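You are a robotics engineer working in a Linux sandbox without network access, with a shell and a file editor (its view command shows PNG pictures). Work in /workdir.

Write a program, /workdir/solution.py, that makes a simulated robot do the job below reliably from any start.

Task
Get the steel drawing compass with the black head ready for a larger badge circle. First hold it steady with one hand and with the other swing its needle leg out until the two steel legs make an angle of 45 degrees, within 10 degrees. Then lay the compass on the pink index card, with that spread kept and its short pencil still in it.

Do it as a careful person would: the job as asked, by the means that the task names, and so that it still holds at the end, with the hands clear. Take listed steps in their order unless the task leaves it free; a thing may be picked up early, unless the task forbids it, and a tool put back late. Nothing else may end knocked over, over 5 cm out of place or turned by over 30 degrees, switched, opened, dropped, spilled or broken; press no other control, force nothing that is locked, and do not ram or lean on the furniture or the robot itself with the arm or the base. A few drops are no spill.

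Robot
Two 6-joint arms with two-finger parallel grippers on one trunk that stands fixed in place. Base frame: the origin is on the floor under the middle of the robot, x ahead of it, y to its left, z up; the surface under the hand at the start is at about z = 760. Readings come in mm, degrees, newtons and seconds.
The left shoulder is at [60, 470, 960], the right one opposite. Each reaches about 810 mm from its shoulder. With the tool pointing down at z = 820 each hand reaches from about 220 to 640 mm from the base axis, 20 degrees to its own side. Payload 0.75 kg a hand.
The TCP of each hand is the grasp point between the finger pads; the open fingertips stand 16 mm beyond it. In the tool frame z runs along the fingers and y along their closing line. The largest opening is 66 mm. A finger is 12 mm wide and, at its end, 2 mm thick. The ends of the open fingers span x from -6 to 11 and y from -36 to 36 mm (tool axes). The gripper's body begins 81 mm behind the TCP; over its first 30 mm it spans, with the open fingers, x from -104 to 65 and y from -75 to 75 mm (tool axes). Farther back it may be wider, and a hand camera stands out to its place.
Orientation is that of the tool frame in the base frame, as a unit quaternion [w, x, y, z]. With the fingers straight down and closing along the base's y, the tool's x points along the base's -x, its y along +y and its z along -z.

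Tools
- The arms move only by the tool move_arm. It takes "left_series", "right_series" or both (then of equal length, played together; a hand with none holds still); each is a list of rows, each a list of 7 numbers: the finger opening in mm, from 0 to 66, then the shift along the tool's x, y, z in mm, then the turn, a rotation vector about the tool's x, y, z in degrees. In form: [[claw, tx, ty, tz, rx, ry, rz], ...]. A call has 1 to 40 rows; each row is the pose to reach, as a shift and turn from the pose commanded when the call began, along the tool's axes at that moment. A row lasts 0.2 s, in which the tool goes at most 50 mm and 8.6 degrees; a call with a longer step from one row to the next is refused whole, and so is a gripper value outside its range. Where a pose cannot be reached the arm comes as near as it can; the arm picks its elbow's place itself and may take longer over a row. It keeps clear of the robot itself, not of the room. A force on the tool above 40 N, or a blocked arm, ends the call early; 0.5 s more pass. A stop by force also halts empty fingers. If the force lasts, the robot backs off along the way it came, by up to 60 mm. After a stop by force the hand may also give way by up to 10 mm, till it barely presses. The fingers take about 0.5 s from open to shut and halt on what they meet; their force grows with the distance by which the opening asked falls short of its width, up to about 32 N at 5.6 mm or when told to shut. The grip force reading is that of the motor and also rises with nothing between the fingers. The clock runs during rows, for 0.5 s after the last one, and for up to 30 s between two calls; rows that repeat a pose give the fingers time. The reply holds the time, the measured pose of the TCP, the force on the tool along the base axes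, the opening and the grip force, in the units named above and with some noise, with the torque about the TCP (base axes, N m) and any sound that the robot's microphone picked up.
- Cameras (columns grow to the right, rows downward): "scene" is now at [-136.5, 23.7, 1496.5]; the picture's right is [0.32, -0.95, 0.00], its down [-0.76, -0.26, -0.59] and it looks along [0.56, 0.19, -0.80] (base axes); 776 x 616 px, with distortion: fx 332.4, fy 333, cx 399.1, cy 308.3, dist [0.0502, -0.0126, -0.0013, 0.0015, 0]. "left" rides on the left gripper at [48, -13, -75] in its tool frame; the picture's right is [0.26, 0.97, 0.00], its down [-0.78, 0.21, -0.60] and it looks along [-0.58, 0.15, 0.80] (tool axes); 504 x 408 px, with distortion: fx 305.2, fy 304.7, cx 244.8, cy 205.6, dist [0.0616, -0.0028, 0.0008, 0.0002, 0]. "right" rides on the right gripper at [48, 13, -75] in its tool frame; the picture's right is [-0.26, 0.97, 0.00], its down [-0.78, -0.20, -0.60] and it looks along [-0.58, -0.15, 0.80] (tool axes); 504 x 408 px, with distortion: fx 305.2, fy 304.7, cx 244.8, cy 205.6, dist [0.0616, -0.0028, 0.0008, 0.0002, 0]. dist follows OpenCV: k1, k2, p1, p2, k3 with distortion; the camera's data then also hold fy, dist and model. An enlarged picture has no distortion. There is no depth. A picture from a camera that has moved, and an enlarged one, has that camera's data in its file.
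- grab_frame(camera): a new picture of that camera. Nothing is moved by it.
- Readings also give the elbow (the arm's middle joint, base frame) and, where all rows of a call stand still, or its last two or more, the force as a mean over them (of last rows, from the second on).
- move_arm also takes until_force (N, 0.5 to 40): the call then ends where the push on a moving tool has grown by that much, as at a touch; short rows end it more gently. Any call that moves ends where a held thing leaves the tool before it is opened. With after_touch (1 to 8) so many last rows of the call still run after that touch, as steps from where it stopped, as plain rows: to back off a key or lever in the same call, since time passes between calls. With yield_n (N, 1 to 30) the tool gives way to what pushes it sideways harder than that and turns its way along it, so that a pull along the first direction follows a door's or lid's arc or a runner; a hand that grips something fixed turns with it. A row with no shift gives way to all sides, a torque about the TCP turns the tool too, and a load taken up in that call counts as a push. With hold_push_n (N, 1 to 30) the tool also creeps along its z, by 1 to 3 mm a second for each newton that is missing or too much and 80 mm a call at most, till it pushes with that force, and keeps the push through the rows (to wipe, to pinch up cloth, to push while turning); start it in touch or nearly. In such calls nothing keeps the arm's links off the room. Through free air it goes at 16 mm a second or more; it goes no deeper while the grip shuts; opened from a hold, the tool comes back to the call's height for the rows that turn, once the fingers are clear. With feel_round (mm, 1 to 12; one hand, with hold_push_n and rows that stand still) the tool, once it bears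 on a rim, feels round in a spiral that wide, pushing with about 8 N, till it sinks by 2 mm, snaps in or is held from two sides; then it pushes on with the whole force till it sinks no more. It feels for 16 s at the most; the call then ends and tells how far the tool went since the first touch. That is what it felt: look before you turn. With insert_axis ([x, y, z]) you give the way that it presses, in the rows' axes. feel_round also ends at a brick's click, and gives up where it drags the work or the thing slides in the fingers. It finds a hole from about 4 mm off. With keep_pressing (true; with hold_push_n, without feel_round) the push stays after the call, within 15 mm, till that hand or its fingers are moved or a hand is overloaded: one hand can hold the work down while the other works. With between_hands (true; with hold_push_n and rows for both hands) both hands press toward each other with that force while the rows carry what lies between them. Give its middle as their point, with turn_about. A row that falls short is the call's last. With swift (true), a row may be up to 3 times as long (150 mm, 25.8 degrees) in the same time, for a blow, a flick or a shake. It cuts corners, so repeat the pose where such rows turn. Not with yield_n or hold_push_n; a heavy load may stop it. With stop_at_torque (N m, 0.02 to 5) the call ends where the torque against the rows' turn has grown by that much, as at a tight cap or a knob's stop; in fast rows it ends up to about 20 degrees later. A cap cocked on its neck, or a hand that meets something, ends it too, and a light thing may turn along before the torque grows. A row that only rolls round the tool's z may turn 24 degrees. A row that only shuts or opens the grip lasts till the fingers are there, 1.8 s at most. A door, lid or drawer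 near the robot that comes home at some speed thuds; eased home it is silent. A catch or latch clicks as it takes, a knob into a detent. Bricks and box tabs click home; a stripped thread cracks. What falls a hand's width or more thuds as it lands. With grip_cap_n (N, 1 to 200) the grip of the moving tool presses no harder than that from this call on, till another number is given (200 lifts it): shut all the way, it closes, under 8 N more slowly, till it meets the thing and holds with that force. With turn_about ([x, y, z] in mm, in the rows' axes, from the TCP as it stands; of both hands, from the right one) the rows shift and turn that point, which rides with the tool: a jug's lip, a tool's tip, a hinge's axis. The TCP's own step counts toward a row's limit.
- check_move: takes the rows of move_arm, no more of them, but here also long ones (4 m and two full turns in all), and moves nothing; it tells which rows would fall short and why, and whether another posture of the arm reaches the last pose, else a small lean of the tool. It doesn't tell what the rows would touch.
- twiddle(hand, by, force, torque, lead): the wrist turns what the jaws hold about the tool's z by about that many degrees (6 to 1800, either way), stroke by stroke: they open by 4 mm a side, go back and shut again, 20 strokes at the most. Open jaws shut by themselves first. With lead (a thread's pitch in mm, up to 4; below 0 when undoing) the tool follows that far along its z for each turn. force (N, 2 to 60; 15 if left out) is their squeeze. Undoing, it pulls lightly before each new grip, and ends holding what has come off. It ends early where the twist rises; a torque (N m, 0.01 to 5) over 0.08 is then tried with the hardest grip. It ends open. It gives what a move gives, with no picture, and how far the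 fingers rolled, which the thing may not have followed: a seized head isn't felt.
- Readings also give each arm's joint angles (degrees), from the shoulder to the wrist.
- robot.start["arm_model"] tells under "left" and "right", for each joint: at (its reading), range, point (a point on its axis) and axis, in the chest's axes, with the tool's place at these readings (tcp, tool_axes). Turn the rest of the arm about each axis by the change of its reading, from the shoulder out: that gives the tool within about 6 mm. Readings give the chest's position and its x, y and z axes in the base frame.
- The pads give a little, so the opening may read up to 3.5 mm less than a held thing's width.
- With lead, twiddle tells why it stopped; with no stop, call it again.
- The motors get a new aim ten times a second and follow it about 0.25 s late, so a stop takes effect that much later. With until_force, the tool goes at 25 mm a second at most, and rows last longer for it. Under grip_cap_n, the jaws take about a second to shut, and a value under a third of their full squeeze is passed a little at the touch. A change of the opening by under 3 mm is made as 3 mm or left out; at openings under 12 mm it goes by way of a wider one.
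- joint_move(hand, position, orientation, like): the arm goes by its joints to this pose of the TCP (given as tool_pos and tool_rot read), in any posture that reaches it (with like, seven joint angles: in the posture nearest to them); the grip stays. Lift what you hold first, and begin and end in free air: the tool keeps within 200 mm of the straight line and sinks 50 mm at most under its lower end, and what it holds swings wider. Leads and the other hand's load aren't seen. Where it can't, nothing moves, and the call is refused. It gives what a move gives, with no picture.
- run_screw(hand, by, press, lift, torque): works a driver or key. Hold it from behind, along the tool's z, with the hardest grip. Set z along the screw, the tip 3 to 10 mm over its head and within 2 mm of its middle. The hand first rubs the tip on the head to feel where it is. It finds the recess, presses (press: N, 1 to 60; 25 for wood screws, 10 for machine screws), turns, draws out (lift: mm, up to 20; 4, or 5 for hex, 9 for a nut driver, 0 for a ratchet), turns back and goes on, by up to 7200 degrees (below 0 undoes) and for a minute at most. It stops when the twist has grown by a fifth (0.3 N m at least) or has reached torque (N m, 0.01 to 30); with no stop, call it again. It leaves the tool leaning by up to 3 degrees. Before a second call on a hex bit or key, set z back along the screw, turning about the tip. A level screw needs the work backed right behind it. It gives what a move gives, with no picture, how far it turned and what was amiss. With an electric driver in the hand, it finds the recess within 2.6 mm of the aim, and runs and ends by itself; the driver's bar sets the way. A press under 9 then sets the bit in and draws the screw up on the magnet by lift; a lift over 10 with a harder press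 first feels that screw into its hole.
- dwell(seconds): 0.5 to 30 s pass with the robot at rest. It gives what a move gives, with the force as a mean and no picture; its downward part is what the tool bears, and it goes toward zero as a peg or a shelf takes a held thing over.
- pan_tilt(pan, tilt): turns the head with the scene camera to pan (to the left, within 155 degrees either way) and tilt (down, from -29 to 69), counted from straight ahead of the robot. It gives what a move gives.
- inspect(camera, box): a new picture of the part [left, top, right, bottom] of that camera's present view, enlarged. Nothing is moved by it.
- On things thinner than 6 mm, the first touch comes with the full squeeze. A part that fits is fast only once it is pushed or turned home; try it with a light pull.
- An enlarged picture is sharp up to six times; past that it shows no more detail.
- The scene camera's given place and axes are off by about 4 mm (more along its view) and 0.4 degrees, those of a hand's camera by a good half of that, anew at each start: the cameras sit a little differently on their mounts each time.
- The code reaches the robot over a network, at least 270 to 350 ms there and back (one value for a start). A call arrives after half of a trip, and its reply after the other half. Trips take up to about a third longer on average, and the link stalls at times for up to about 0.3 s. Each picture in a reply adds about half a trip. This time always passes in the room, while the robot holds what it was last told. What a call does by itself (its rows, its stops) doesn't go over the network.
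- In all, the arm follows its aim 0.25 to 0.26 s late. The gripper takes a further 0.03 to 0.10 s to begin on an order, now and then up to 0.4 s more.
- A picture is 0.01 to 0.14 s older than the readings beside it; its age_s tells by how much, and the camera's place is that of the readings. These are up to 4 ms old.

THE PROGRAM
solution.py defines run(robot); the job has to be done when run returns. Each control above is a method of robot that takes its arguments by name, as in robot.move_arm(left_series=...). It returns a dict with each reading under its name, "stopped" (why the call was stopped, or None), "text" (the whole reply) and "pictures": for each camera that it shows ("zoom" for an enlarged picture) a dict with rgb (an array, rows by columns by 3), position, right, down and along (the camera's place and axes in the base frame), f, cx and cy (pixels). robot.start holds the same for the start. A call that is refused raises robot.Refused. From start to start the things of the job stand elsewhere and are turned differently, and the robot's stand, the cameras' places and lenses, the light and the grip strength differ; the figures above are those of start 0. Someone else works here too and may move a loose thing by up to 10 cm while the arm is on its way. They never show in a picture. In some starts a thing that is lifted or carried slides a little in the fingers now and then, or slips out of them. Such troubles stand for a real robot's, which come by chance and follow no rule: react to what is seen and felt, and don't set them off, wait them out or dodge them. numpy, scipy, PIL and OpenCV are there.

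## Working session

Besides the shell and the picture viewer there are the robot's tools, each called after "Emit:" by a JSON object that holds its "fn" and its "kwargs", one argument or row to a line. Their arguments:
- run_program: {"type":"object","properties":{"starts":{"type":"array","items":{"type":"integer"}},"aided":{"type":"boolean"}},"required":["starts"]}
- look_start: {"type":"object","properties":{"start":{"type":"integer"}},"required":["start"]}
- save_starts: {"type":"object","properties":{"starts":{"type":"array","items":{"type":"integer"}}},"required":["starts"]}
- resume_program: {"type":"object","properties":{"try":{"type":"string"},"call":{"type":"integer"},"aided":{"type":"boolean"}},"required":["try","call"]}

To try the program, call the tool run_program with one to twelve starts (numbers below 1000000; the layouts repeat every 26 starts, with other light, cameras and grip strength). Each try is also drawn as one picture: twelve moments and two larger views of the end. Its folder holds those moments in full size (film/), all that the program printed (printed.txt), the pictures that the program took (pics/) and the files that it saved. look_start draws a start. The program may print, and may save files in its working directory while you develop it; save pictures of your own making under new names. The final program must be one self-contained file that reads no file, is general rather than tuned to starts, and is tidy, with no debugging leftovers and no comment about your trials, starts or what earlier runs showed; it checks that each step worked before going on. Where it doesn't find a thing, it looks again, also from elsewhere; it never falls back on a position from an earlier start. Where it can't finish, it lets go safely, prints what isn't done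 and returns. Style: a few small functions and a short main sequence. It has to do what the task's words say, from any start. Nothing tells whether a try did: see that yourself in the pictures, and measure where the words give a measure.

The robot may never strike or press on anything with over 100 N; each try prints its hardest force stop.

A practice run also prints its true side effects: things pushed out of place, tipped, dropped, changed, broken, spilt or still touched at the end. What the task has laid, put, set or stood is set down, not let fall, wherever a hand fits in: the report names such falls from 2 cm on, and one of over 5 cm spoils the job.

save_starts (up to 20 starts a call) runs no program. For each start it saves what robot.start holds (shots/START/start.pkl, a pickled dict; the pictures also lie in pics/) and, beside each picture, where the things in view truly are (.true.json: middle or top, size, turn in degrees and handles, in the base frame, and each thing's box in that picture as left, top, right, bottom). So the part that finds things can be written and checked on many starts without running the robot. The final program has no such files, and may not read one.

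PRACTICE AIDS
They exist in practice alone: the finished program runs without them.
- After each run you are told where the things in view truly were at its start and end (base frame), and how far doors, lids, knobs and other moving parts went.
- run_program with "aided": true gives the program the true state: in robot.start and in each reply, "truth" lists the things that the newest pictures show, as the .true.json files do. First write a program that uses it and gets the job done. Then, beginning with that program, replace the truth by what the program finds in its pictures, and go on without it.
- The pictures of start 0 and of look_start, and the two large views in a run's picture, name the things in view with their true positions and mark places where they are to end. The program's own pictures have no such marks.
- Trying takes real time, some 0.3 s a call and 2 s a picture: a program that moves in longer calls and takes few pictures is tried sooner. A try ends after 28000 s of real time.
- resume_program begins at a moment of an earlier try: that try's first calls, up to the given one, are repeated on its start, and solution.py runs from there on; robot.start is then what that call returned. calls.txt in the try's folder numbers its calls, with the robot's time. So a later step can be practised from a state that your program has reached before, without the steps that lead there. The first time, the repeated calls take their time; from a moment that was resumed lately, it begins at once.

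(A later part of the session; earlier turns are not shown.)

Emit:
{"fn": "run_program", "kwargs": {
  "starts": [41600,41602,41604,41606,41608,41610,41612,41614,41616,41618,41620,41622]
}}

```text
start 41600: the program ran to its end; ended at 345 s after 249 calls; force stops 0; side effects: none; picture: runs/033_start41600/film.png
truly, at the start (base frame, mm): drawing compass middle [462.0, 7.0, 765.0], turned -90.0 degrees; compass needle leg middle [469.0, 27.0, 764.0], turned to 23.6 degrees (shut 6.0, open 90.0); index card middle [331.0, -35.0, 761.0], turned -107.0 degrees; compass head middle [430.0, 30.0, 765.0], turned to 11.8 degrees (shut 0.0, open 48.0); short pencil middle [474.0, -6.0, 766.0], turned -15.0 degrees; compass clamp nut middle [488.0, -19.0, 766.0], turned to 0.0 degrees (shut 0.0, open 180.0); left table drawer middle [456.0, 260.0, 665.0], slid to 0.0 (shut 0.0, open 300.0); drawing sheet middle [638.0, 268.0, 760.0], its own corners [[537.0, 419.0, 760.0], [529.0, 122.0, 760.0], [739.0, 117.0, 760.0], [747.0, 414.0, 760.0]], 100% lying open; large paper disc middle [575.0, -335.0, 760.0], its own corners [[547.0, -307.0, 760.0], [547.0, -363.0, 760.0], [603.0, -363.0, 760.0], [604.0, -307.0, 760.0]], 100% lying open; steel ruler middle [661.0, -116.0, 760.0], turned -90.0 degrees; right table drawer middle [456.0, -360.0, 665.0], slid to 0.0 (shut 0.0, open 300.0); medium paper disc middle [570.0, -425.0, 760.0], its own corners [[543.0, -412.0, 760.0], [557.0, -453.0, 760.0], [597.0, -438.0, 760.0], [583.0, -398.0, 760.0]], 100% lying open; large paper disc middle [695.0, -350.0, 760.0], its own corners [[662.0, -327.0, 760.0], [672.0, -382.0, 760.0], [727.0, -373.0, 760.0], [718.0, -317.0, 760.0]], 100% lying open; small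 paper disc middle [565.0, -497.0, 760.0], its own corners [[545.0, -495.0, 760.0], [563.0, -517.0, 760.0], [585.0, -499.0, 760.0], [567.0, -477.0, 760.0]], 100% lying open; long pencil middle [785.0, 250.0, 764.0], turned -86.0 degrees
truly, at the end (base frame, mm): drawing compass middle [400.0, -53.0, 767.0], turned 167.0 degrees; compass needle leg middle [434.0, -66.0, 766.0], turned to 46.1 degrees (shut 6.0, open 90.0); index card middle [421.0, -60.0, 761.0], turned -113.0 degrees; medium paper disc middle [570.0, -425.0, 760.0], its own corners [[543.0, -412.0, 760.0], [557.0, -453.0, 760.0], [597.0, -438.0, 760.0], [583.0, -398.0, 760.0]], 100% lying open; large paper disc middle [575.0, -335.0, 760.0], its own corners [[547.0, -307.0, 760.0], [547.0, -363.0, 760.0], [603.0, -363.0, 760.0], [604.0, -307.0, 760.0]], 100% lying open; small paper disc middle [565.0, -497.0, 760.0], its own corners [[545.0, -495.0, 760.0], [563.0, -517.0, 760.0], [585.0, -499.0, 760.0], [567.0, -477.0, 760.0]], 100% lying open; right table drawer middle [456.0, -360.0, 665.0], slid to 0.0 (shut 0.0, open 300.0); paper offcut middle [590.0, 550.0, 760.0], its own corners [[563.0, 579.0, 760.0], [595.0, 511.0, 760.0], [617.0, 521.0, 760.0], [585.0, 589.0, 760.0]], 100% lying open; left table drawer middle [456.0, 260.0, 665.0], slid to 0.0 (shut 0.0, open 300.0); drawing sheet middle [638.0, 268.0, 760.0], its own corners [[537.0, 419.0, 760.0], [529.0, 122.0, 760.0], [739.0, 117.0, 760.0], [747.0, 414.0, 760.0]], 100% lying open; ribbon middle [595.0, -573.0, 761.0], its own corners [[537.0, -560.0, 760.0], [539.0, -581.0, 760.0], [652.0, -584.0, 760.0], [650.0, -563.0, 760.0]], 100% lying open; compass clamp nut middle [370.0, -73.0, 768.0], turned to 0.0 degrees (shut 0.0, open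 180.0); large paper disc middle [695.0, -350.0, 760.0], its own corners [[662.0, -327.0, 760.0], [672.0, -382.0, 760.0], [727.0, -373.0, 760.0], [718.0, -317.0, 760.0]], 100% lying open; safety pin middle [685.0, -470.0, 761.0], turned -55.0 degrees; short pencil middle [385.0, -62.0, 768.0], turned -117.0 degrees; ribbon middle [600.0, -625.0, 761.0], its own corners [[544.0, -609.0, 760.0], [545.0, -630.0, 760.0], [656.0, -641.0, 760.0], [656.0, -619.0, 760.0]], 100% lying open
truly, parts that move: compass needle leg turns from 6 (shut) to 90 (open) degrees: 23.6 at the start, 23.6 to 46.2 on the way, 46.1 at the end; compass head turns from 0 (shut) to 48 (open) degrees: 11.8 at the start, 11.8 to 23.1 on the way, 23.1 at the end; compass clamp nut turns from 0 (shut) to 180 (open) degrees: 0 at the start, 0 to 0 on the way, 0 at the end; left table drawer slides from 0 (shut) to 300 (open) mm: 0 at the start, 0 to 0 on the way, 0 at the end; right table drawer slides from 0 (shut) to 300 (open) mm: 0 at the start, 0 to 0 on the way, 0 at the end
Done: the compass lies on the card, spread to 41 degrees.

start 41602: the program ran to its end; ended at 119 s after 82 calls; force stops 0; side effects: none; picture: runs/033_start41602/film.png
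truly, at the start (base frame, mm): drawing compass middle [412.0, 57.0, 765.0], turned -90.0 degrees; compass needle leg middle [419.0, 77.0, 764.0], turned to 23.6 degrees (shut 6.0, open 90.0); index card middle [417.0, -80.0, 761.0], turned 149.0 degrees; compass head middle [380.0, 80.0, 765.0], turned to 11.8 degrees (shut 0.0, open 48.0); short pencil middle [424.0, 44.0, 766.0], turned -15.0 degrees; compass clamp nut middle [438.0, 31.0, 766.0], turned to 0.0 degrees (shut 0.0, open 180.0); drawing sheet middle [588.0, 318.0, 760.0], its own corners [[487.0, 469.0, 760.0], [479.0, 172.0, 760.0], [689.0, 167.0, 760.0], [697.0, 464.0, 760.0]], 100% lying open; large paper disc middle [525.0, -285.0, 760.0], its own corners [[497.0, -257.0, 760.0], [497.0, -313.0, 760.0], [553.0, -313.0, 760.0], [554.0, -257.0, 760.0]], 100% lying open; steel ruler middle [611.0, -66.0, 760.0], turned -90.0 degrees; medium paper disc middle [520.0, -375.0, 760.0], its own corners [[493.0, -362.0, 760.0], [507.0, -402.0, 760.0], [547.0, -388.0, 760.0], [533.0, -348.0, 760.0]], 100% lying open; large paper disc middle [645.0, -300.0, 760.0], its own corners [[612.0, -277.0, 760.0], [622.0, -332.0, 760.0], [677.0, -323.0, 760.0], [668.0, -267.0, 760.0]], 100% lying open; small paper disc middle [515.0, -447.0, 760.0], its own corners [[495.0, -445.0, 760.0], [513.0, -467.0, 760.0], [535.0, -449.0, 760.0], [517.0, -427.0, 760.0]], 100% lying open; long pencil middle [735.0, 300.0, 764.0], turned -86.0 degrees
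truly, at the end (base frame, mm): drawing compass middle [407.0, -87.0, 767.0], turned -127.0 degrees; compass needle leg middle [432.0, -62.0, 766.0], turned to 46.8 degrees (shut 6.0, open 90.0); index card middle [413.0, -81.0, 761.0], turned 149.0 degrees; medium paper disc middle [520.0, -375.0, 760.0], its own corners [[493.0, -362.0, 760.0], [507.0, -402.0, 760.0], [547.0, -388.0, 760.0], [533.0, -348.0, 760.0]], 100% lying open; small paper disc middle [515.0, -447.0, 760.0], its own corners [[495.0, -445.0, 760.0], [513.0, -467.0, 760.0], [535.0, -449.0, 760.0], [517.0, -427.0, 760.0]], 100% lying open; large paper disc middle [525.0, -285.0, 760.0], its own corners [[497.0, -257.0, 760.0], [497.0, -313.0, 760.0], [553.0, -313.0, 760.0], [554.0, -257.0, 760.0]], 100% lying open; ribbon middle [545.0, -523.0, 761.0], its own corners [[487.0, -510.0, 760.0], [489.0, -531.0, 760.0], [602.0, -534.0, 760.0], [600.0, -513.0, 760.0]], 100% lying open; drawing sheet middle [588.0, 318.0, 760.0], its own corners [[487.0, 469.0, 760.0], [479.0, 172.0, 760.0], [689.0, 167.0, 760.0], [697.0, 464.0, 760.0]], 100% lying open; ribbon middle [550.0, -575.0, 761.0], its own corners [[494.0, -559.0, 760.0], [495.0, -580.0, 760.0], [606.0, -591.0, 760.0], [606.0, -569.0, 760.0]], 100% lying open; compass clamp nut middle [412.0, -123.0, 768.0], turned to 0.0 degrees (shut 0.0, open 180.0); safety pin middle [635.0, -420.0, 761.0], turned -55.0 degrees; paper offcut middle [540.0, 600.0, 760.0], its own corners [[513.0, 629.0, 760.0], [545.0, 561.0, 760.0], [567.0, 571.0, 760.0], [535.0, 639.0, 760.0]], 100% lying open; large paper disc middle [645.0, -300.0, 760.0], its own corners [[612.0, -277.0, 760.0], [622.0, -332.0, 760.0], [677.0, -323.0, 760.0], [668.0, -267.0, 760.0]],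 100% lying open; short pencil middle [408.0, -105.0, 768.0], turned -51.0 degrees; ribbon middle [556.0, -627.0, 761.0], its own corners [[501.0, -607.0, 760.0], [500.0, -628.0, 761.0], [611.0, -646.0, 760.0], [612.0, -625.0, 760.0]], 100% lying open; round badge card middle [675.0, -500.0, 761.0], turned -90.0 degrees
truly, parts that move: compass needle leg turns from 6 (shut) to 90 (open) degrees: 23.6 at the start, 23.6 to 46.8 on the way, 46.8 at the end; compass head turns from 0 (shut) to 48 (open) degrees: 11.8 at the start, 11.8 to 23.4 on the way, 23.4 at the end; compass clamp nut turns from 0 (shut) to 180 (open) degrees: 0 at the start, 0 to 0 on the way, 0 at the end; glue stick knob turns from 0 (shut) to 180 (open) degrees: -0 at the start, -0 to -0 on the way, -0 at the end
Done: the compass lies on the card, spread to 44 degrees.

start 41604: the program ran to its end; ended at 141 s after 91 calls; force stops 0; side effects: none; picture: runs/033_start41604/film.png
truly, at the start (base frame, mm): drawing compass middle [412.0, 7.0, 765.0], turned -90.0 degrees; compass needle leg middle [419.0, 27.0, 764.0], turned to 23.6 degrees (shut 6.0, open 90.0); index card middle [419.0, -183.0, 761.0], turned -121.0 degrees; compass head middle [380.0, 30.0, 765.0], turned to 11.8 degrees (shut 0.0, open 48.0); short pencil middle [424.0, -6.0, 766.0], turned -15.0 degrees; compass clamp nut middle [438.0, -19.0, 766.0], turned to 0.0 degrees (shut 0.0, open 180.0); large paper disc middle [525.0, -335.0, 760.0], its own corners [[497.0, -307.0, 760.0], [497.0, -363.0, 760.0], [553.0, -363.0, 760.0], [554.0, -307.0, 760.0]], 100% lying open; steel ruler middle [611.0, -116.0, 760.0], turned -90.0 degrees; drawing sheet middle [588.0, 268.0, 760.0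], its own corners [[487.0, 419.0, 760.0], [479.0, 122.0, 760.0], [689.0, 117.0, 760.0], [697.0, 414.0, 760.0]], 100% lying open; medium paper disc middle [520.0, -425.0, 760.0], its own corners [[493.0, -412.0, 760.0], [507.0, -452.0, 760.0], [547.0, -438.0, 760.0], [533.0, -398.0, 760.0]], 100% lying open; large paper disc middle [645.0, -350.0, 760.0], its own corners [[612.0, -327.0, 760.0], [622.0, -382.0, 760.0], [677.0, -373.0, 760.0], [668.0, -317.0, 760.0]], 100% lying open; small paper disc middle [515.0, -497.0, 760.0], its own corners [[495.0, -495.0, 760.0], [513.0, -517.0, 760.0], [535.0, -499.0, 760.0], [517.0, -477.0, 760.0]], 100% lying open; glue cap middle [770.0, -180.0, 838.0], turned -90.0 degrees
truly, at the end (base frame, mm): drawing compass middle [431.0, -188.0, 767.0], turned -30.0 degrees; compass needle leg middle [401.0, -165.0, 766.0], turned to 48.8 degrees (shut 6.0, open 90.0); index card middle [421.0, -184.0, 761.0], turned -121.0 degrees; medium paper disc middle [520.0, -425.0, 760.0], its own corners [[493.0, -412.0, 760.0], [507.0, -452.0, 760.0], [547.0, -438.0, 760.0], [533.0, -398.0, 760.0]], 100% lying open; large paper disc middle [525.0, -335.0, 760.0], its own corners [[497.0, -307.0, 760.0], [497.0, -363.0, 760.0], [553.0, -363.0, 760.0], [554.0, -307.0, 760.0]], 100% lying open; compass head middle [395.0, -204.0, 768.0], turned to 24.4 degrees (shut 0.0, open 48.0); small paper disc middle [515.0, -497.0, 760.0], its own corners [[495.0, -495.0, 760.0], [513.0, -517.0, 760.0], [535.0, -499.0, 760.0], [517.0, -477.0, 760.0]], 100% lying open; short pencil middle [449.0, -184.0, 768.0], turned 46.0 degrees; compass clamp nut middle [466.0, -178.0, 768.0], turned to 0.0 degrees (shut 0.0, open 180.0); paper offcut middle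 [540.0, 550.0, 760.0], its own corners [[513.0, 579.0, 760.0], [545.0, 511.0, 760.0], [567.0, 521.0, 760.0], [535.0, 589.0, 760.0]], 100% lying open; drawing sheet middle [588.0, 268.0, 760.0], its own corners [[487.0, 419.0, 760.0], [479.0, 122.0, 760.0], [689.0, 117.0, 760.0], [697.0, 414.0, 760.0]], 100% lying open; ribbon middle [545.0, -573.0, 761.0], its own corners [[487.0, -560.0, 760.0], [489.0, -581.0, 760.0], [602.0, -584.0, 760.0], [600.0, -563.0, 760.0]], 100% lying open; large paper disc middle [645.0, -350.0, 760.0], its own corners [[612.0, -327.0, 760.0], [622.0, -382.0, 760.0], [677.0, -373.0, 760.0], [668.0, -317.0, 760.0]], 100% lying open; safety pin middle [635.0, -470.0, 761.0], turned -55.0 degrees; ribbon middle [550.0, -625.0, 761.0], its own corners [[494.0, -609.0, 760.0], [495.0, -630.0, 760.0], [606.0, -641.0, 760.0], [606.0, -619.0, 760.0]], 100% lying open; round badge card middle [675.0, -550.0, 761.0], turned -90.0 degrees
truly, parts that move: compass needle leg turns from 6 (shut) to 90 (open) degrees: 23.6 at the start, 23.6 to 48.9 on the way, 48.8 at the end; compass head turns from 0 (shut) to 48 (open) degrees: 11.8 at the start, 11.8 to 24.4 on the way, 24.4 at the end; compass clamp nut turns from 0 (shut) to 180 (open) degrees: 0 at the start, 0 to 0 on the way, 0 at the end
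Done: the compass lies on the card, spread to 48 degrees.

start 41606: the program ran to its end; ended at 244 s after 159 calls; force stops 0; side effects: none; picture: runs/033_start41606/film.png
truly, at the start (base frame, mm): drawing compass middle [534.0, 685.0, 765.0], turned -45.0 degrees; compass needle leg middle [524.0, 705.0, 764.0], turned to 23.6 degrees (shut 6.0, open 90.0); index card middle [679.0, 430.0, 761.0], turned -136.0 degrees; compass head middle [494.0, 679.0, 765.0], turned to 11.8 degrees (shut 0.0, open 48.0); short pencil middle [552.0, 685.0, 766.0], turned 30.0 degrees
truly, at the end (base frame, mm): drawing compass middle [673.0, 425.0, 767.0], turned -48.0 degrees; compass needle leg middle [655.0, 454.0, 765.0], turned to 44.0 degrees (shut 6.0, open 90.0); index card middle [678.0, 430.0, 761.0], turned -136.0 degrees; compass head middle [634.0, 421.0, 768.0], turned to 22.0 degrees (shut 0.0, open 48.0); short pencil middle [691.0, 423.0, 768.0], turned 27.0 degrees; compass clamp nut middle [710.0, 423.0, 768.0], turned to 0.0 degrees (shut 0.0, open 180.0)
truly, parts that move: compass needle leg turns from 6 (shut) to 90 (open) degrees: 23.6 at the start, 23.3 to 44 on the way, 44 at the end; compass head turns from 0 (shut) to 48 (open) degrees: 11.8 at the start, 11.7 to 22 on the way, 22 at the end; compass clamp nut turns from 0 (shut) to 180 (open) degrees: 0 at the start, 0 to 0 on the way, 0 at the end; left table drawer slides from 0 (shut) to 300 (open) mm: 0 at the start, 0 to 0 on the way, 0 at the end; right table drawer slides from 0 (shut) to 300 (open) mm: 0 at the start, 0 to 0 on the way, 0 at the end
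Done: the compass lies on the card, spread to 39 degrees.

start 41608: the program ran to its end; ended at 123 s after 87 calls; force stops 0; side effects: none; picture: runs/033_start41608/film.png
truly, at the start (base frame, mm): drawing compass middle [462.0, 57.0, 765.0], turned -90.0 degrees; compass needle leg middle [469.0, 77.0, 764.0], turned to 23.6 degrees (shut 6.0, open 90.0); index card middle [316.0, 15.0, 761.0], turned -44.0 degrees; compass head middle [430.0, 80.0, 765.0], turned to 11.8 degrees (shut 0.0, open 48.0); short pencil middle [474.0, 44.0, 766.0], turned -15.0 degrees; large paper disc middle [575.0, -285.0, 760.0], its own corners [[547.0, -257.0, 760.0], [547.0, -313.0, 760.0], [603.0, -313.0, 760.0], [604.0, -257.0, 760.0]], 100% lying open; steel ruler middle [661.0, -66.0, 760.0], turned -90.0 degrees; right table drawer middle [456.0, -310.0, 665.0], slid to 0.0 (shut 0.0, open 300.0); medium paper disc middle [570.0, -375.0, 760.0], its own corners [[543.0, -362.0, 760.0], [557.0, -403.0, 760.0], [597.0, -388.0, 760.0], [583.0, -348.0, 760.0]], 100% lying open; left table drawer middle [456.0, 310.0, 665.0], slid to 0.0 (shut 0.0, open 300.0)
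truly, at the end (base frame, mm): drawing compass middle [312.0, 19.0, 767.0], turned -140.0 degrees; compass needle leg middle [343.0, 38.0, 766.0], turned to 46.8 degrees (shut 6.0, open 90.0); index card middle [317.0, 17.0, 761.0], turned -45.0 degrees; medium paper disc middle [570.0, -375.0, 760.0], its own corners [[543.0, -362.0, 760.0], [557.0, -403.0, 760.0], [597.0, -388.0, 760.0], [583.0, -348.0, 760.0]], 100% lying open; small paper disc middle [565.0, -447.0, 760.0], its own corners [[545.0, -445.0, 760.0], [563.0, -467.0, 760.0], [585.0, -449.0, 760.0], [567.0, -427.0, 760.0]], 100% lying open; large paper disc middle [575.0, -285.0, 760.0], its own corners [[547.0, -257.0, 760.0], [547.0, -313.0, 760.0], [603.0, -313.0, 760.0], [604.0, -257.0, 760.0]], 100% lying open; right table drawer middle [456.0, -310.0, 665.0], slid to 0.0 (shut 0.0, open 300.0); left table drawer middle [456.0, 310.0, 665.0], slid to 0.0 (shut 0.0, open 300.0); ribbon middle [595.0, -523.0, 761.0], its own corners [[537.0, -510.0, 760.0], [539.0, -531.0, 760.0], [652.0, -534.0, 760.0], [650.0, -513.0, 760.0]], 100% lying open; drawing sheet middle [638.0, 318.0, 760.0], its own corners [[537.0, 469.0, 760.0], [529.0, 172.0, 760.0], [739.0, 167.0, 760.0], [747.0, 464.0, 760.0]], 100% lying open; ribbon middle [600.0, -575.0, 761.0], its own corners [[544.0, -559.0, 760.0], [545.0, -580.0, 760.0], [656.0, -591.0, 760.0], [656.0, -569.0, 760.0]], 100% lying open; paper offcut middle [590.0, 600.0, 760.0], its own corners [[563.0, 629.0, 760.0], [595.0, 561.0, 760.0], [617.0, 571.0, 760.0], [585.0, 639.0, 760.0]], 100% lying open; safety pin middle [685.0, -420.0, 761.0], turned -55.0 degrees; large paper disc middle [695.0, -300.0, 760.0], its own corners [[662.0, -277.0, 760.0], [672.0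, -332.0, 760.0], [727.0, -323.0, 760.0], [718.0, -267.0, 760.0]], 100% lying open; compass head middle [309.0, 59.0, 768.0], turned to 23.4 degrees (shut 0.0, open 48.0); ribbon middle [606.0, -627.0, 761.0], its own corners [[551.0, -607.0, 760.0], [550.0, -628.0, 761.0], [661.0, -646.0, 760.0], [662.0, -625.0, 760.0]], 100% lying open
truly, parts that move: compass needle leg turns from 6 (shut) to 90 (open) degrees: 23.6 at the start, 23.6 to 46.8 on the way, 46.8 at the end; compass head turns from 0 (shut) to 48 (open) degrees: 11.8 at the start, 11.8 to 23.4 on the way, 23.4 at the end; right table drawer slides from 0 (shut) to 300 (open) mm: 0 at the start, 0 to 0 on the way, 0 at the end; left table drawer slides from 0 (shut) to 300 (open) mm: 0 at the start, 0 to 0 on the way, 0 at the end; compass clamp nut turns from 0 (shut) to 180 (open) degrees: 0 at the start, 0 to 0 on the way, 0 at the end; glue stick knob turns from 0 (shut) to 180 (open) degrees: -0 at the start, -0 to -0 on the way, -0 at the end
Done: the compass lies on the card, spread to 43 degrees.

start 41610: the program ran to its end; ended at 145 s after 95 calls; force stops 0; side effects: none; picture: runs/033_start41610/film.png
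truly, at the start (base frame, mm): drawing compass middle [412.0, 57.0, 765.0], turned -90.0 degrees; compass needle leg middle [419.0, 77.0, 764.0], turned to 23.6 degrees (shut 6.0, open 90.0); index card middle [421.0, -122.0, 761.0], turned -86.0 degrees; short pencil middle [424.0, 44.0, 766.0], turned -15.0 degrees; compass head middle [380.0, 80.0, 765.0], turned to 11.8 degrees (shut 0.0, open 48.0); compass clamp nut middle [438.0, 31.0, 766.0], turned to 0.0 degrees (shut 0.0, open 180.0); large paper disc middle [525.0, -285.0, 760.0], its own corners [[497.0, -257.0, 760.0], [497.0, -313.0, 760.0], [553.0, -313.0, 760.0], [554.0, -257.0, 760.0]], 100% lying open; steel ruler middle [611.0, -66.0, 760.0], turned -90.0 degrees; drawing sheet middle [588.0, 318.0, 760.0], its own corners [[487.0, 469.0, 760.0], [479.0, 172.0, 760.0], [689.0, 167.0, 760.0], [697.0, 464.0, 760.0]], 100% lying open; medium paper disc middle [520.0, -375.0, 760.0], its own corners [[493.0, -362.0, 760.0], [507.0, -402.0, 760.0], [547.0, -388.0, 760.0], [533.0, -348.0, 760.0]], 100% lying open
truly, at the end (base frame, mm): drawing compass middle [402.0, -129.0, 767.0], turned -161.0 degrees; compass needle leg middle [438.0, -122.0, 766.0], turned to 47.4 degrees (shut 6.0, open 90.0); index card middle [421.0, -122.0, 761.0], turned -86.0 degrees; medium paper disc middle [520.0, -375.0, 760.0], its own corners [[493.0, -362.0, 760.0], [507.0, -402.0, 760.0], [547.0, -388.0, 760.0], [533.0, -348.0, 760.0]], 100% lying open; small paper disc middle [515.0, -447.0, 760.0], its own corners [[495.0, -445.0, 760.0], [513.0, -467.0, 760.0], [535.0, -449.0, 760.0], [517.0, -427.0, 760.0]], 100% lying open; large paper disc middle [525.0, -285.0, 760.0], its own corners [[497.0, -257.0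, 760.0], [497.0, -313.0, 760.0], [553.0, -313.0, 760.0], [554.0, -257.0, 760.0]], 100% lying open; ribbon middle [545.0, -523.0, 761.0], its own corners [[487.0, -510.0, 760.0], [489.0, -531.0, 760.0], [602.0, -534.0, 760.0], [600.0, -513.0, 760.0]], 100% lying open; compass clamp nut middle [387.0, -162.0, 768.0], turned to 0.0 degrees (shut 0.0, open 180.0); drawing sheet middle [588.0, 318.0, 760.0], its own corners [[487.0, 469.0, 760.0], [479.0, 172.0, 760.0], [689.0, 167.0, 760.0], [697.0, 464.0, 760.0]], 100% lying open; short pencil middle [394.0, -145.0, 768.0], turned -86.0 degrees; ribbon middle [550.0, -575.0, 761.0], its own corners [[494.0, -559.0, 760.0], [495.0, -580.0, 760.0], [606.0, -591.0, 760.0], [606.0, -569.0, 760.0]], 100% lying open; safety pin middle [635.0, -420.0, 761.0], turned -55.0 degrees; paper offcut middle [540.0, 600.0, 760.0], its own corners [[513.0, 629.0, 760.0], [545.0, 561.0, 760.0], [567.0, 571.0, 760.0], [535.0, 639.0, 760.0]], 100% lying open; large paper disc middle [645.0, -300.0, 760.0], its own corners [[612.0, -277.0, 760.0], [622.0, -332.0, 760.0], [677.0, -323.0, 760.0], [668.0, -267.0, 760.0]], 100% lying open; compass head middle [414.0, -91.0, 768.0], turned to 23.7 degrees (shut 0.0, open 48.0); ribbon middle [556.0, -627.0, 761.0], its own corners [[501.0, -607.0, 760.0], [500.0, -628.0, 761.0], [611.0, -646.0, 760.0], [612.0, -625.0, 760.0]], 100% lying open
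truly, parts that move: compass needle leg turns from 6 (shut) to 90 (open) degrees: 23.6 at the start, 23.6 to 47.4 on the way, 47.4 at the end; compass head turns from 0 (shut) to 48 (open) degrees: 11.8 at the start, 11.8 to 23.7 on the way, 23.7 at the end; compass clamp nut turns from 0 (shut) to 180 (open) degrees: 0 at the start, 0 to 0 on the way, 0 at the end; glue stick knob turns from 0 (shut) to 180 (open) degrees: -0 at the start, -0 to -0 on the way, -0 at the end
Done: the compass lies on the card, spread to 45 degrees.

start 41612: the program ran to its end; ended at 222 s after 168 calls; force stops 0; side effects: none; picture: runs/033_start41612/film.png
truly, at the start (base frame, mm): drawing compass middle [412.0, 57.0, 765.0], turned -90.0 degrees; compass needle leg middle [419.0, 77.0, 764.0], turned to 23.6 degrees (shut 6.0, open 90.0); index card middle [333.0, -170.0, 761.0], turned -45.0 degrees; compass head middle [380.0, 80.0, 765.0], turned to 11.8 degrees (shut 0.0, open 48.0); short pencil middle [424.0, 44.0, 766.0], turned -15.0 degrees; compass clamp nut middle [438.0, 31.0, 766.0], turned to 0.0 degrees (shut 0.0, open 180.0); drawing sheet middle [588.0, 318.0, 760.0], its own corners [[487.0, 469.0, 760.0], [479.0, 172.0, 760.0], [689.0, 167.0, 760.0], [697.0, 464.0, 760.0]], 100% lying open; large paper disc middle [525.0, -285.0, 760.0], its own corners [[497.0, -257.0, 760.0], [497.0, -313.0, 760.0], [553.0, -313.0, 760.0], [554.0, -256.0, 760.0]], 100% lying open; steel ruler middle [611.0, -66.0, 760.0], turned -90.0 degrees; medium paper disc middle [520.0, -375.0, 760.0], its own corners [[493.0, -362.0, 760.0], [507.0, -402.0, 760.0], [547.0, -388.0, 760.0], [533.0, -348.0, 760.0]], 100% lying open
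truly, at the end (base frame, mm): drawing compass middle [274.0, -246.0, 767.0], turned 37.0 degrees; compass needle leg middle [243.0, -263.0, 766.0], turned to 45.7 degrees (shut 6.0, open 90.0); index card middle [270.0, -242.0, 761.0], turned -46.0 degrees; compass head middle [275.0, -286.0, 768.0], turned to 22.9 degrees (shut 0.0, open 48.0); medium paper disc middle [520.0, -375.0, 760.0], its own corners [[493.0, -362.0, 760.0], [507.0, -402.0, 760.0], [547.0, -388.0, 760.0], [533.0, -348.0, 760.0]], 100% lying open; small paper disc middle [515.0, -447.0, 760.0], its own corners [[496.0, -445.0, 760.0], [513.0, -467.0, 760.0], [535.0, -449.0, 760.0], [517.0, -427.0, 760.0]], 100% lying open; short pencil middle [278.0, -228.0, 768.0], turned 112.0 degrees; large paper disc middle [525.0, -285.0, 760.0], its own corners [[497.0, -257.0, 760.0], [497.0, -313.0, 760.0], [553.0, -313.0, 760.0], [554.0, -256.0, 760.0]], 100% lying open; compass clamp nut middle [279.0, -210.0, 768.0], turned to 0.0 degrees (shut 0.0, open 180.0); ribbon middle [545.0, -523.0, 761.0], its own corners [[488.0, -510.0, 760.0], [489.0, -531.0, 760.0], [602.0, -534.0, 760.0], [600.0, -513.0, 760.0]], 100% lying open; drawing sheet middle [588.0, 318.0, 760.0], its own corners [[487.0, 469.0, 760.0], [479.0, 172.0, 760.0], [689.0, 167.0, 760.0], [697.0, 464.0, 760.0]], 100% lying open; ribbon middle [550.0, -575.0, 761.0], its own corners [[494.0, -559.0, 760.0], [495.0, -580.0, 760.0], [606.0, -591.0, 760.0], [606.0, -569.0, 760.0]], 100% lying open; safety pin middle [635.0, -420.0, 761.0], turned -55.0 degrees; large paper disc middle [645.0, -300.0, 760.0], its own corners [[612.0, -277.0, 760.0], [622.0, -332.0, 760.0], [678.0, -323.0, 760.0], [668.0, -267.0, 760.0]], 100% lying open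; ribbon middle [556.0, -627.0, 761.0], its own corners [[501.0, -607.0, 760.0], [500.0, -628.0, 761.0], [611.0, -645.0, 760.0], [612.0, -625.0, 760.0]], 100% lying open; round badge card middle [675.0, -500.0, 761.0], turned -90.0 degrees
truly, parts that move: compass needle leg turns from 6 (shut) to 90 (open) degrees: 23.6 at the start, 23.6 to 46.4 on the way, 45.7 at the end; compass head turns from 0 (shut) to 48 (open) degrees: 11.8 at the start, 11.8 to 23.2 on the way, 22.9 at the end; compass clamp nut turns from 0 (shut) to 180 (open) degrees: 0 at the start, 0 to 0 on the way, 0 at the end; glue stick knob turns from 0 (shut) to 180 (open) degrees: -0 at the start, -0 to -0 on the way, -0 at the end
Done: the compass lies on the card, spread to 45 degrees.

start 41614: the program ran to its end; ended at 138 s after 88 calls; force stops 0; side effects: none; picture: runs/033_start41614/film.png
truly, at the start (base frame, mm): drawing compass middle [412.0, 57.0, 765.0], turned -90.0 degrees; compass needle leg middle [419.0, 77.0, 764.0], turned to 23.6 degrees (shut 6.0, open 90.0); index card middle [454.0, -85.0, 761.0], turned -105.0 degrees; compass head middle [380.0, 80.0, 765.0], turned to 11.8 degrees (shut 0.0, open 48.0); short pencil middle [424.0, 44.0, 766.0], turned -15.0 degrees; drawing sheet middle [588.0, 318.0, 760.0], its own corners [[487.0, 469.0, 760.0], [479.0, 172.0, 760.0], [689.0, 167.0, 760.0], [697.0, 464.0, 760.0]], 100% lying open; large paper disc middle [525.0, -285.0, 760.0], its own corners [[497.0, -257.0, 760.0], [497.0, -313.0, 760.0], [553.0, -313.0, 760.0], [554.0, -257.0, 760.0]], 100% lying open; steel ruler middle [611.0, -66.0, 760.0], turned -90.0 degrees
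truly, at the end (base frame, mm): drawing compass middle [431.0, -84.0, 767.0], turned -175.0 degrees; compass needle leg middle [467.0, -86.0, 766.0], turned to 46.1 degrees (shut 6.0, open 90.0); index card middle [454.0, -85.0, 761.0], turned -104.0 degrees; medium paper disc middle [520.0, -375.0, 760.0], its own corners [[493.0, -362.0, 760.0], [507.0, -402.0, 760.0], [547.0, -388.0, 760.0], [533.0, -348.0, 760.0]], 100% lying open; small paper disc middle [515.0, -447.0, 760.0], its own corners [[495.0, -445.0, 760.0], [513.0, -467.0, 760.0], [535.0, -449.0, 760.0], [517.0, -427.0, 760.0]], 100% lying open; large paper disc middle [525.0, -285.0, 760.0], its own corners [[497.0, -257.0, 760.0], [497.0, -313.0, 760.0], [553.0, -313.0, 760.0], [554.0, -257.0, 760.0]], 100% lying open; ribbon middle [545.0, -523.0, 761.0], its own corners [[487.0, -510.0, 760.0], [489.0, -531.0, 760.0], [602.0, -534.0, 760.0], [600.0, -513.0, 760.0]], 100% lying open; drawing sheet middle [588.0, 318.0, 760.0], its own corners [[487.0, 469.0, 760.0], [479.0, 172.0, 760.0], [689.0, 167.0, 760.0], [697.0, 464.0, 760.0]], 100% lying open; ribbon middle [550.0, -575.0, 761.0], its own corners [[494.0, -559.0, 760.0], [495.0, -580.0, 760.0], [606.0, -591.0, 760.0], [606.0, -569.0, 760.0]], 100% lying open; safety pin middle [635.0, -420.0, 761.0], turned -55.0 degrees; compass clamp nut middle [408.0, -112.0, 768.0], turned to 0.0 degrees (shut 0.0, open 180.0); paper offcut middle [540.0, 600.0, 760.0], its own corners [[513.0, 629.0, 760.0], [545.0, 561.0, 760.0], [567.0, 571.0, 760.0], [535.0, 639.0, 760.0]], 100% lying open; large paper disc middle [645.0, -300.0, 760.0], its own corners [[612.0, -277.0, 760.0], [622.0, -332.0, 760.0], [677.0, -323.0, 760.0], [668.0, -267.0, 760.0]],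 100% lying open; short pencil middle [419.0, -98.0, 768.0], turned -99.0 degrees; ribbon middle [556.0, -627.0, 761.0], its own corners [[501.0, -607.0, 760.0], [500.0, -628.0, 761.0], [611.0, -646.0, 760.0], [612.0, -625.0, 760.0]], 100% lying open; round badge card middle [675.0, -500.0, 761.0], turned -90.0 degrees
truly, parts that move: compass needle leg turns from 6 (shut) to 90 (open) degrees: 23.6 at the start, 23.6 to 46.2 on the way, 46.1 at the end; compass head turns from 0 (shut) to 48 (open) degrees: 11.8 at the start, 11.8 to 23.1 on the way, 23.1 at the end; compass clamp nut turns from 0 (shut) to 180 (open) degrees: 0 at the start, 0 to 0 on the way, 0 at the end; glue stick knob turns from 0 (shut) to 180 (open) degrees: -0 at the start, -0 to -0 on the way, -0 at the end
Done: the compass lies on the card, spread to 42 degrees.

start 41616: the program ran to its end; ended at 146 s after 112 calls; force stops 0; side effects: none; picture: runs/033_start41616/film.png
truly, at the start (base frame, mm): drawing compass middle [412.0, 157.0, 765.0], turned -90.0 degrees; compass needle leg middle [419.0, 177.0, 764.0], turned to 23.6 degrees (shut 6.0, open 90.0); index card middle [346.0, -134.0, 761.0], turned 150.0 degrees; drawing sheet middle [588.0, 418.0, 760.0], its own corners [[487.0, 569.0, 760.0], [479.0, 272.0, 760.0], [689.0, 267.0, 760.0], [697.0, 564.0, 760.0]], 100% lying open; compass head middle [380.0, 180.0, 765.0], turned to 11.8 degrees (shut 0.0, open 48.0); short pencil middle [424.0, 144.0, 766.0], turned -15.0 degrees; long pencil middle [735.0, 400.0, 764.0], turned -86.0 degrees; large paper disc middle [525.0, -185.0, 760.0], its own corners [[497.0, -157.0, 760.0], [497.0, -213.0, 760.0], [553.0, -213.0, 760.0], [554.0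, -156.0, 760.0]], 100% lying open; steel ruler middle [611.0, 34.0, 760.0], turned -90.0 degrees; sketch pen middle [737.0, 121.0, 765.0], turned 2.0 degrees; medium paper disc middle [520.0, -275.0, 760.0], its own corners [[493.0, -262.0, 760.0], [507.0, -302.0, 760.0], [547.0, -288.0, 760.0], [533.0, -248.0, 760.0]], 100% lying open; eraser middle [745.0, 560.0, 766.0], turned -104.0 degrees; sketch pen middle [767.0, 118.0, 765.0], turned -3.0 degrees; paper offcut middle [540.0, 700.0, 760.0], its own corners [[513.0, 729.0, 760.0], [545.0, 661.0, 760.0], [567.0, 671.0, 760.0], [535.0, 739.0, 760.0]], 100% lying open; geometry tin lid middle [857.0, 420.0, 783.0], turned to -0.0 degrees (shut 0.0, open 115.0); paper offcut middle [635.0, 685.0, 760.0], its own corners [[647.0, 716.0, 760.0], [603.0, 678.0, 760.0], [623.0, 654.0, 760.0], [667.0, 692.0, 760.0]], 100% lying open
truly, at the end (base frame, mm): drawing compass middle [336.0, -136.0, 767.0], turned -127.0 degrees; compass needle leg middle [361.0, -112.0, 766.0], turned to 44.3 degrees (shut 6.0, open 90.0); index card middle [343.0, -136.0, 761.0], turned 150.0 degrees; small paper disc middle [515.0, -347.0, 760.0], its own corners [[496.0, -345.0, 760.0], [513.0, -367.0, 760.0], [535.0, -349.0, 760.0], [517.0, -327.0, 760.0]], 100% lying open; ribbon middle [545.0, -423.0, 761.0], its own corners [[488.0, -410.0, 760.0], [489.0, -431.0, 760.0], [602.0, -434.0, 760.0], [600.0, -413.0, 760.0]], 100% lying open; medium paper disc middle [520.0, -275.0, 760.0], its own corners [[493.0, -262.0, 760.0], [507.0, -302.0, 760.0], [547.0, -288.0, 760.0], [533.0, -248.0, 760.0]], 100% lying open; ribbon middle [550.0, -475.0, 761.0], its own corners [[494.0, -459.0, 760.0], [495.0, -480.0, 760.0], [606.0, -491.0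, 760.0], [606.0, -469.0, 760.0]], 100% lying open; compass clamp nut middle [341.0, -172.0, 768.0], turned to 0.0 degrees (shut 0.0, open 180.0); drawing sheet middle [588.0, 418.0, 760.0], its own corners [[487.0, 569.0, 760.0], [479.0, 272.0, 760.0], [689.0, 267.0, 760.0], [697.0, 564.0, 760.0]], 100% lying open; ribbon middle [556.0, -527.0, 761.0], its own corners [[501.0, -507.0, 760.0], [500.0, -528.0, 761.0], [611.0, -545.0, 760.0], [612.0, -525.0, 760.0]], 100% lying open; short pencil middle [338.0, -154.0, 768.0], turned -51.0 degrees; large paper disc middle [525.0, -185.0, 760.0], its own corners [[497.0, -157.0, 760.0], [497.0, -213.0, 760.0], [553.0, -213.0, 760.0], [554.0, -156.0, 760.0]], 100% lying open; safety pin middle [635.0, -320.0, 761.0], turned -55.0 degrees; compass head middle [324.0, -98.0, 768.0], turned to 22.1 degrees (shut 0.0, open 48.0); round badge card middle [675.0, -400.0, 761.0], turned -90.0 degrees; round badge card middle [685.0, -485.0, 761.0], turned -90.0 degrees
truly, parts that move: compass needle leg turns from 6 (shut) to 90 (open) degrees: 23.6 at the start, 23.6 to 44.6 on the way, 44.3 at the end; compass head turns from 0 (shut) to 48 (open) degrees: 11.8 at the start, 11.8 to 22.3 on the way, 22.1 at the end; geometry tin lid turns from 0 (shut) to 115 (open) degrees: -0 at the start, -0 to -0 on the way, -0 at the end; compass clamp nut turns from 0 (shut) to 180 (open) degrees: 0 at the start, 0 to 0 on the way, 0 at the end
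Done: the compass lies on the card, spread to 42 degrees.

start 41618: the program ran to its end; ended at 237 s after 168 calls; force stops 0; side effects: none; picture: runs/033_start41618/film.png
truly, at the start (base frame, mm): drawing compass middle [462.0, 107.0, 765.0], turned -90.0 degrees; compass needle leg middle [469.0, 127.0, 764.0], turned to 23.6 degrees (shut 6.0, open 90.0); index card middle [330.0, -102.0, 761.0], turned -12.0 degrees; short pencil middle [474.0, 94.0, 766.0], turned -15.0 degrees; compass head middle [430.0, 130.0, 765.0], turned to 11.8 degrees (shut 0.0, open 48.0); drawing sheet middle [638.0, 368.0, 760.0], its own corners [[537.0, 519.0, 760.0], [529.0, 222.0, 760.0], [739.0, 217.0, 760.0], [747.0, 514.0, 760.0]], 100% lying open; left table drawer middle [456.0, 360.0, 665.0], slid to 0.0 (shut 0.0, open 300.0); large paper disc middle [575.0, -235.0, 760.0], its own corners [[547.0, -207.0, 760.0], [547.0, -263.0, 760.0], [603.0, -263.0, 760.0], [604.0, -206.0, 760.0]], 100% lying open; right table drawer middle [456.0, -260.0, 665.0], slid to 0.0 (shut 0.0, open 300.0); steel ruler middle [661.0, -16.0, 760.0], turned -90.0 degrees; medium paper disc middle [570.0, -325.0, 760.0], its own corners [[543.0, -312.0, 760.0], [557.0, -352.0, 760.0], [597.0, -338.0, 760.0], [583.0, -298.0, 760.0]], 100% lying open; paper offcut middle [590.0, 650.0, 760.0], its own corners [[563.0, 679.0, 760.0], [595.0, 611.0, 760.0], [617.0, 621.0, 760.0], [585.0, 689.0, 760.0]], 100% lying open; long pencil middle [785.0, 350.0, 764.0], turned -86.0 degrees; small paper disc middle [565.0, -397.0, 760.0], its own corners [[546.0, -395.0, 760.0], [563.0, -417.0, 760.0], [585.0, -399.0, 760.0], [567.0, -377.0, 760.0]], 100% lying open
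truly, at the end (base frame, mm): drawing compass middle [332.0, -101.0, 767.0], turned 66.0 degrees; compass needle leg middle [313.0, -133.0, 766.0], turned to 47.7 degrees (shut 6.0, open 90.0); index card middle [330.0, -102.0, 761.0], turned -12.0 degrees; small paper disc middle [565.0, -397.0, 760.0], its own corners [[546.0, -395.0, 760.0], [563.0, -417.0, 760.0], [585.0, -399.0, 760.0], [567.0, -377.0, 760.0]], 100% lying open; medium paper disc middle [570.0, -325.0, 760.0], its own corners [[543.0, -312.0, 760.0], [557.0, -352.0, 760.0], [597.0, -338.0, 760.0], [583.0, -298.0, 760.0]], 100% lying open; ribbon middle [595.0, -473.0, 761.0], its own corners [[538.0, -460.0, 760.0], [539.0, -481.0, 760.0], [652.0, -484.0, 760.0], [650.0, -463.0, 760.0]], 100% lying open; left table drawer middle [456.0, 360.0, 665.0], slid to 0.0 (shut 0.0, open 300.0); compass head middle [352.0, -136.0, 768.0], turned to 23.8 degrees (shut 0.0, open 48.0); large paper disc middle [575.0, -235.0, 760.0], its own corners [[547.0, -207.0, 760.0], [547.0, -263.0, 760.0], [603.0, -263.0, 760.0], [604.0, -206.0, 760.0]], 100% lying open; drawing sheet middle [638.0, 368.0, 760.0], its own corners [[537.0, 519.0, 760.0], [529.0, 222.0, 760.0], [739.0, 217.0, 760.0], [747.0, 514.0, 760.0]], 100% lying open; ribbon middle [600.0, -525.0, 761.0], its own corners [[544.0, -509.0, 760.0], [545.0, -530.0, 760.0], [656.0, -541.0, 760.0], [656.0, -519.0, 760.0]], 100% lying open; right table drawer middle [456.0, -260.0, 665.0], slid to 0.0 (shut 0.0, open 300.0); short pencil middle [326.0, -84.0, 768.0], turned 142.0 degrees; ribbon middle [606.0, -577.0, 761.0], its own corners [[551.0, -557.0, 760.0], [550.0, -578.0, 761.0], [661.0, -595.0, 760.0], [662.0, -575.0, 760.0]], 100% lying open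; safety pin middle [685.0, -370.0, 761.0], turned -55.0 degrees; compass clamp nut middle [319.0, -68.0, 768.0], turned to 0.0 degrees (shut 0.0, open 180.0)
truly, parts that move: compass needle leg turns from 6 (shut) to 90 (open) degrees: 23.6 at the start, 23.5 to 47.9 on the way, 47.7 at the end; compass head turns from 0 (shut) to 48 (open) degrees: 11.8 at the start, 11.8 to 23.9 on the way, 23.8 at the end; left table drawer slides from 0 (shut) to 300 (open) mm: 0 at the start, 0 to 0 on the way, 0 at the end; right table drawer slides from 0 (shut) to 300 (open) mm: 0 at the start, 0 to 0 on the way, 0 at the end; compass clamp nut turns from 0 (shut) to 180 (open) degrees: 0 at the start, 0 to 0 on the way, 0 at the end
Done: the compass lies on the card, spread to 48 degrees.

start 41620: the program ran to its end; ended at 209 s after 142 calls; force stops 0; side effects: none; picture: runs/033_start41620/film.png
truly, at the start (base frame, mm): drawing compass middle [462.0, 57.0, 765.0], turned -90.0 degrees; compass needle leg middle [469.0, 77.0, 764.0], turned to 23.6 degrees (shut 6.0, open 90.0); index card middle [373.0, -115.0, 761.0], turned -138.0 degrees; compass head middle [430.0, 80.0, 765.0], turned to 11.8 degrees (shut 0.0, open 48.0); compass clamp nut middle [488.0, 31.0, 766.0], turned to 0.0 degrees (shut 0.0, open 180.0); short pencil middle [474.0, 44.0, 766.0], turned -15.0 degrees; large paper disc middle [575.0, -285.0, 760.0], its own corners [[547.0, -257.0, 760.0], [547.0, -313.0, 760.0], [603.0, -313.0, 760.0], [604.0, -257.0, 760.0]], 100% lying open; right table drawer middle [456.0, -310.0, 665.0], slid to 0.0 (shut 0.0, open 300.0); steel ruler middle [661.0, -66.0, 760.0], turned -90.0 degrees; left table drawer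 middle [456.0, 310.0, 665.0], slid to 0.0 (shut 0.0, open 300.0); medium paper disc middle [570.0, -375.0, 760.0], its own corners [[543.0, -362.0, 760.0], [557.0, -403.0, 760.0], [597.0, -388.0, 760.0], [583.0, -348.0, 760.0]], 100% lying open; drawing sheet middle [638.0, 318.0, 760.0], its own corners [[537.0, 469.0, 760.0], [529.0, 172.0, 760.0], [739.0, 167.0, 760.0], [747.0, 464.0, 760.0]], 100% lying open; large paper disc middle [695.0, -300.0, 760.0], its own corners [[662.0, -277.0, 760.0], [672.0, -332.0, 760.0], [727.0, -323.0, 760.0], [718.0, -267.0, 760.0]], 100% lying open; small paper disc middle [565.0, -447.0, 760.0], its own corners [[545.0, -445.0, 760.0], [563.0, -467.0, 760.0], [585.0, -449.0, 760.0], [567.0, -427.0, 760.0]], 100% lying open; glue cap middle [820.0, -130.0, 838.0], turned -90.0 degrees; safety pin middle [685.0, -420.0, 761.0], turned -55.0 degrees
truly, at the end (base frame, mm): drawing compass middle [375.0, -120.0, 767.0], turned -49.0 degrees; compass needle leg middle [357.0, -90.0, 766.0], turned to 44.8 degrees (shut 6.0, open 90.0); index card middle [373.0, -116.0, 761.0], turned -137.0 degrees; medium paper disc middle [570.0, -375.0, 760.0], its own corners [[543.0, -362.0, 760.0], [557.0, -403.0, 760.0], [597.0, -388.0, 760.0], [583.0, -348.0, 760.0]], 100% lying open; small paper disc middle [565.0, -447.0, 760.0], its own corners [[545.0, -445.0, 760.0], [563.0, -467.0, 760.0], [585.0, -449.0, 760.0], [567.0, -427.0, 760.0]], 100% lying open; large paper disc middle [575.0, -285.0, 760.0], its own corners [[547.0, -257.0, 760.0], [547.0, -313.0, 760.0], [603.0, -313.0, 760.0], [604.0, -257.0, 760.0]], 100% lying open; right table drawer middle [456.0, -310.0, 665.0], slid to 0.0 (shut 0.0, open 300.0); left table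 drawer middle [456.0, 310.0, 665.0], slid to 0.0 (shut 0.0, open 300.0); ribbon middle [595.0, -523.0, 761.0], its own corners [[537.0, -510.0, 760.0], [539.0, -531.0, 760.0], [652.0, -534.0, 760.0], [650.0, -513.0, 760.0]], 100% lying open; short pencil middle [393.0, -122.0, 768.0], turned 27.0 degrees; compass clamp nut middle [412.0, -122.0, 768.0], turned to 0.0 degrees (shut 0.0, open 180.0); compass head middle [336.0, -124.0, 768.0], turned to 22.4 degrees (shut 0.0, open 48.0); drawing sheet middle [638.0, 318.0, 760.0], its own corners [[537.0, 469.0, 760.0], [529.0, 172.0, 760.0], [739.0, 167.0, 760.0], [747.0, 464.0, 760.0]], 100% lying open; ribbon middle [600.0, -575.0, 761.0], its own corners [[544.0, -559.0, 760.0], [545.0, -580.0, 760.0], [656.0, -591.0, 760.0], [656.0, -569.0, 760.0]], 100% lying open; paper offcut middle [590.0, 600.0, 760.0], its own corners [[563.0, 629.0, 760.0], [595.0, 561.0, 760.0], [617.0, 571.0, 760.0], [585.0, 639.0, 760.0]], 100% lying open; safety pin middle [685.0, -420.0, 761.0], turned -55.0 degrees
truly, parts that move: compass needle leg turns from 6 (shut) to 90 (open) degrees: 23.6 at the start, 23.6 to 44.9 on the way, 44.8 at the end; compass head turns from 0 (shut) to 48 (open) degrees: 11.8 at the start, 11.8 to 22.4 on the way, 22.4 at the end; compass clamp nut turns from 0 (shut) to 180 (open) degrees: 0 at the start, 0 to 0 on the way, 0 at the end; right table drawer slides from 0 (shut) to 300 (open) mm: 0 at the start, 0 to 0 on the way, 0 at the end; left table drawer slides from 0 (shut) to 300 (open) mm: 0 at the start, 0 to 0 on the way, 0 at the end; glue stick knob turns from 0 (shut) to 180 (open) degrees: -0 at the start, -0 to -0 on the way, -0 at the end
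Done: the compass lies on the card, spread to 44 degrees.

start 41622: the program ran to its end; ended at 143 s after 100 calls; force stops 0; side effects: none; picture: runs/033_start41622/film.png
truly, at the start (base frame, mm): drawing compass middle [412.0, 57.0, 765.0], turned -90.0 degrees; compass needle leg middle [419.0, 77.0, 764.0], turned to 23.6 degrees (shut 6.0, open 90.0); index card middle [327.0, -71.0, 761.0], turned 134.0 degrees; compass clamp nut middle [438.0, 31.0, 766.0], turned to 0.0 degrees (shut 0.0, open 180.0); short pencil middle [424.0, 44.0, 766.0], turned -15.0 degrees; compass head middle [380.0, 80.0, 765.0], turned to 11.8 degrees (shut 0.0, open 48.0); large paper disc middle [525.0, -285.0, 760.0], its own corners [[497.0, -257.0, 760.0], [497.0, -313.0, 760.0], [553.0, -313.0, 760.0], [554.0, -257.0, 760.0]], 100% lying open; steel ruler middle [611.0, -66.0, 760.0], turned -90.0 degrees; drawing sheet middle [588.0, 318.0, 760.0], its own corners [[487.0, 469.0, 760.0], [479.0, 172.0, 760.0], [689.0, 167.0, 760.0], [697.0, 464.0, 760.0]], 100% lying open; medium paper disc middle [520.0, -375.0, 760.0], its own corners [[493.0, -362.0, 760.0], [507.0, -402.0, 760.0], [547.0, -388.0, 760.0], [533.0, -348.0, 760.0]], 100% lying open; large paper disc middle [645.0, -300.0, 760.0], its own corners [[612.0, -277.0, 760.0], [622.0, -332.0, 760.0], [677.0, -323.0, 760.0], [668.0, -267.0, 760.0]], 100% lying open; small paper disc middle [515.0, -447.0, 760.0], its own corners [[495.0, -445.0, 760.0], [513.0, -467.0, 760.0], [535.0, -449.0, 760.0], [517.0, -427.0, 760.0]], 100% lying open; long pencil middle [735.0, 300.0, 764.0], turned -86.0 degrees
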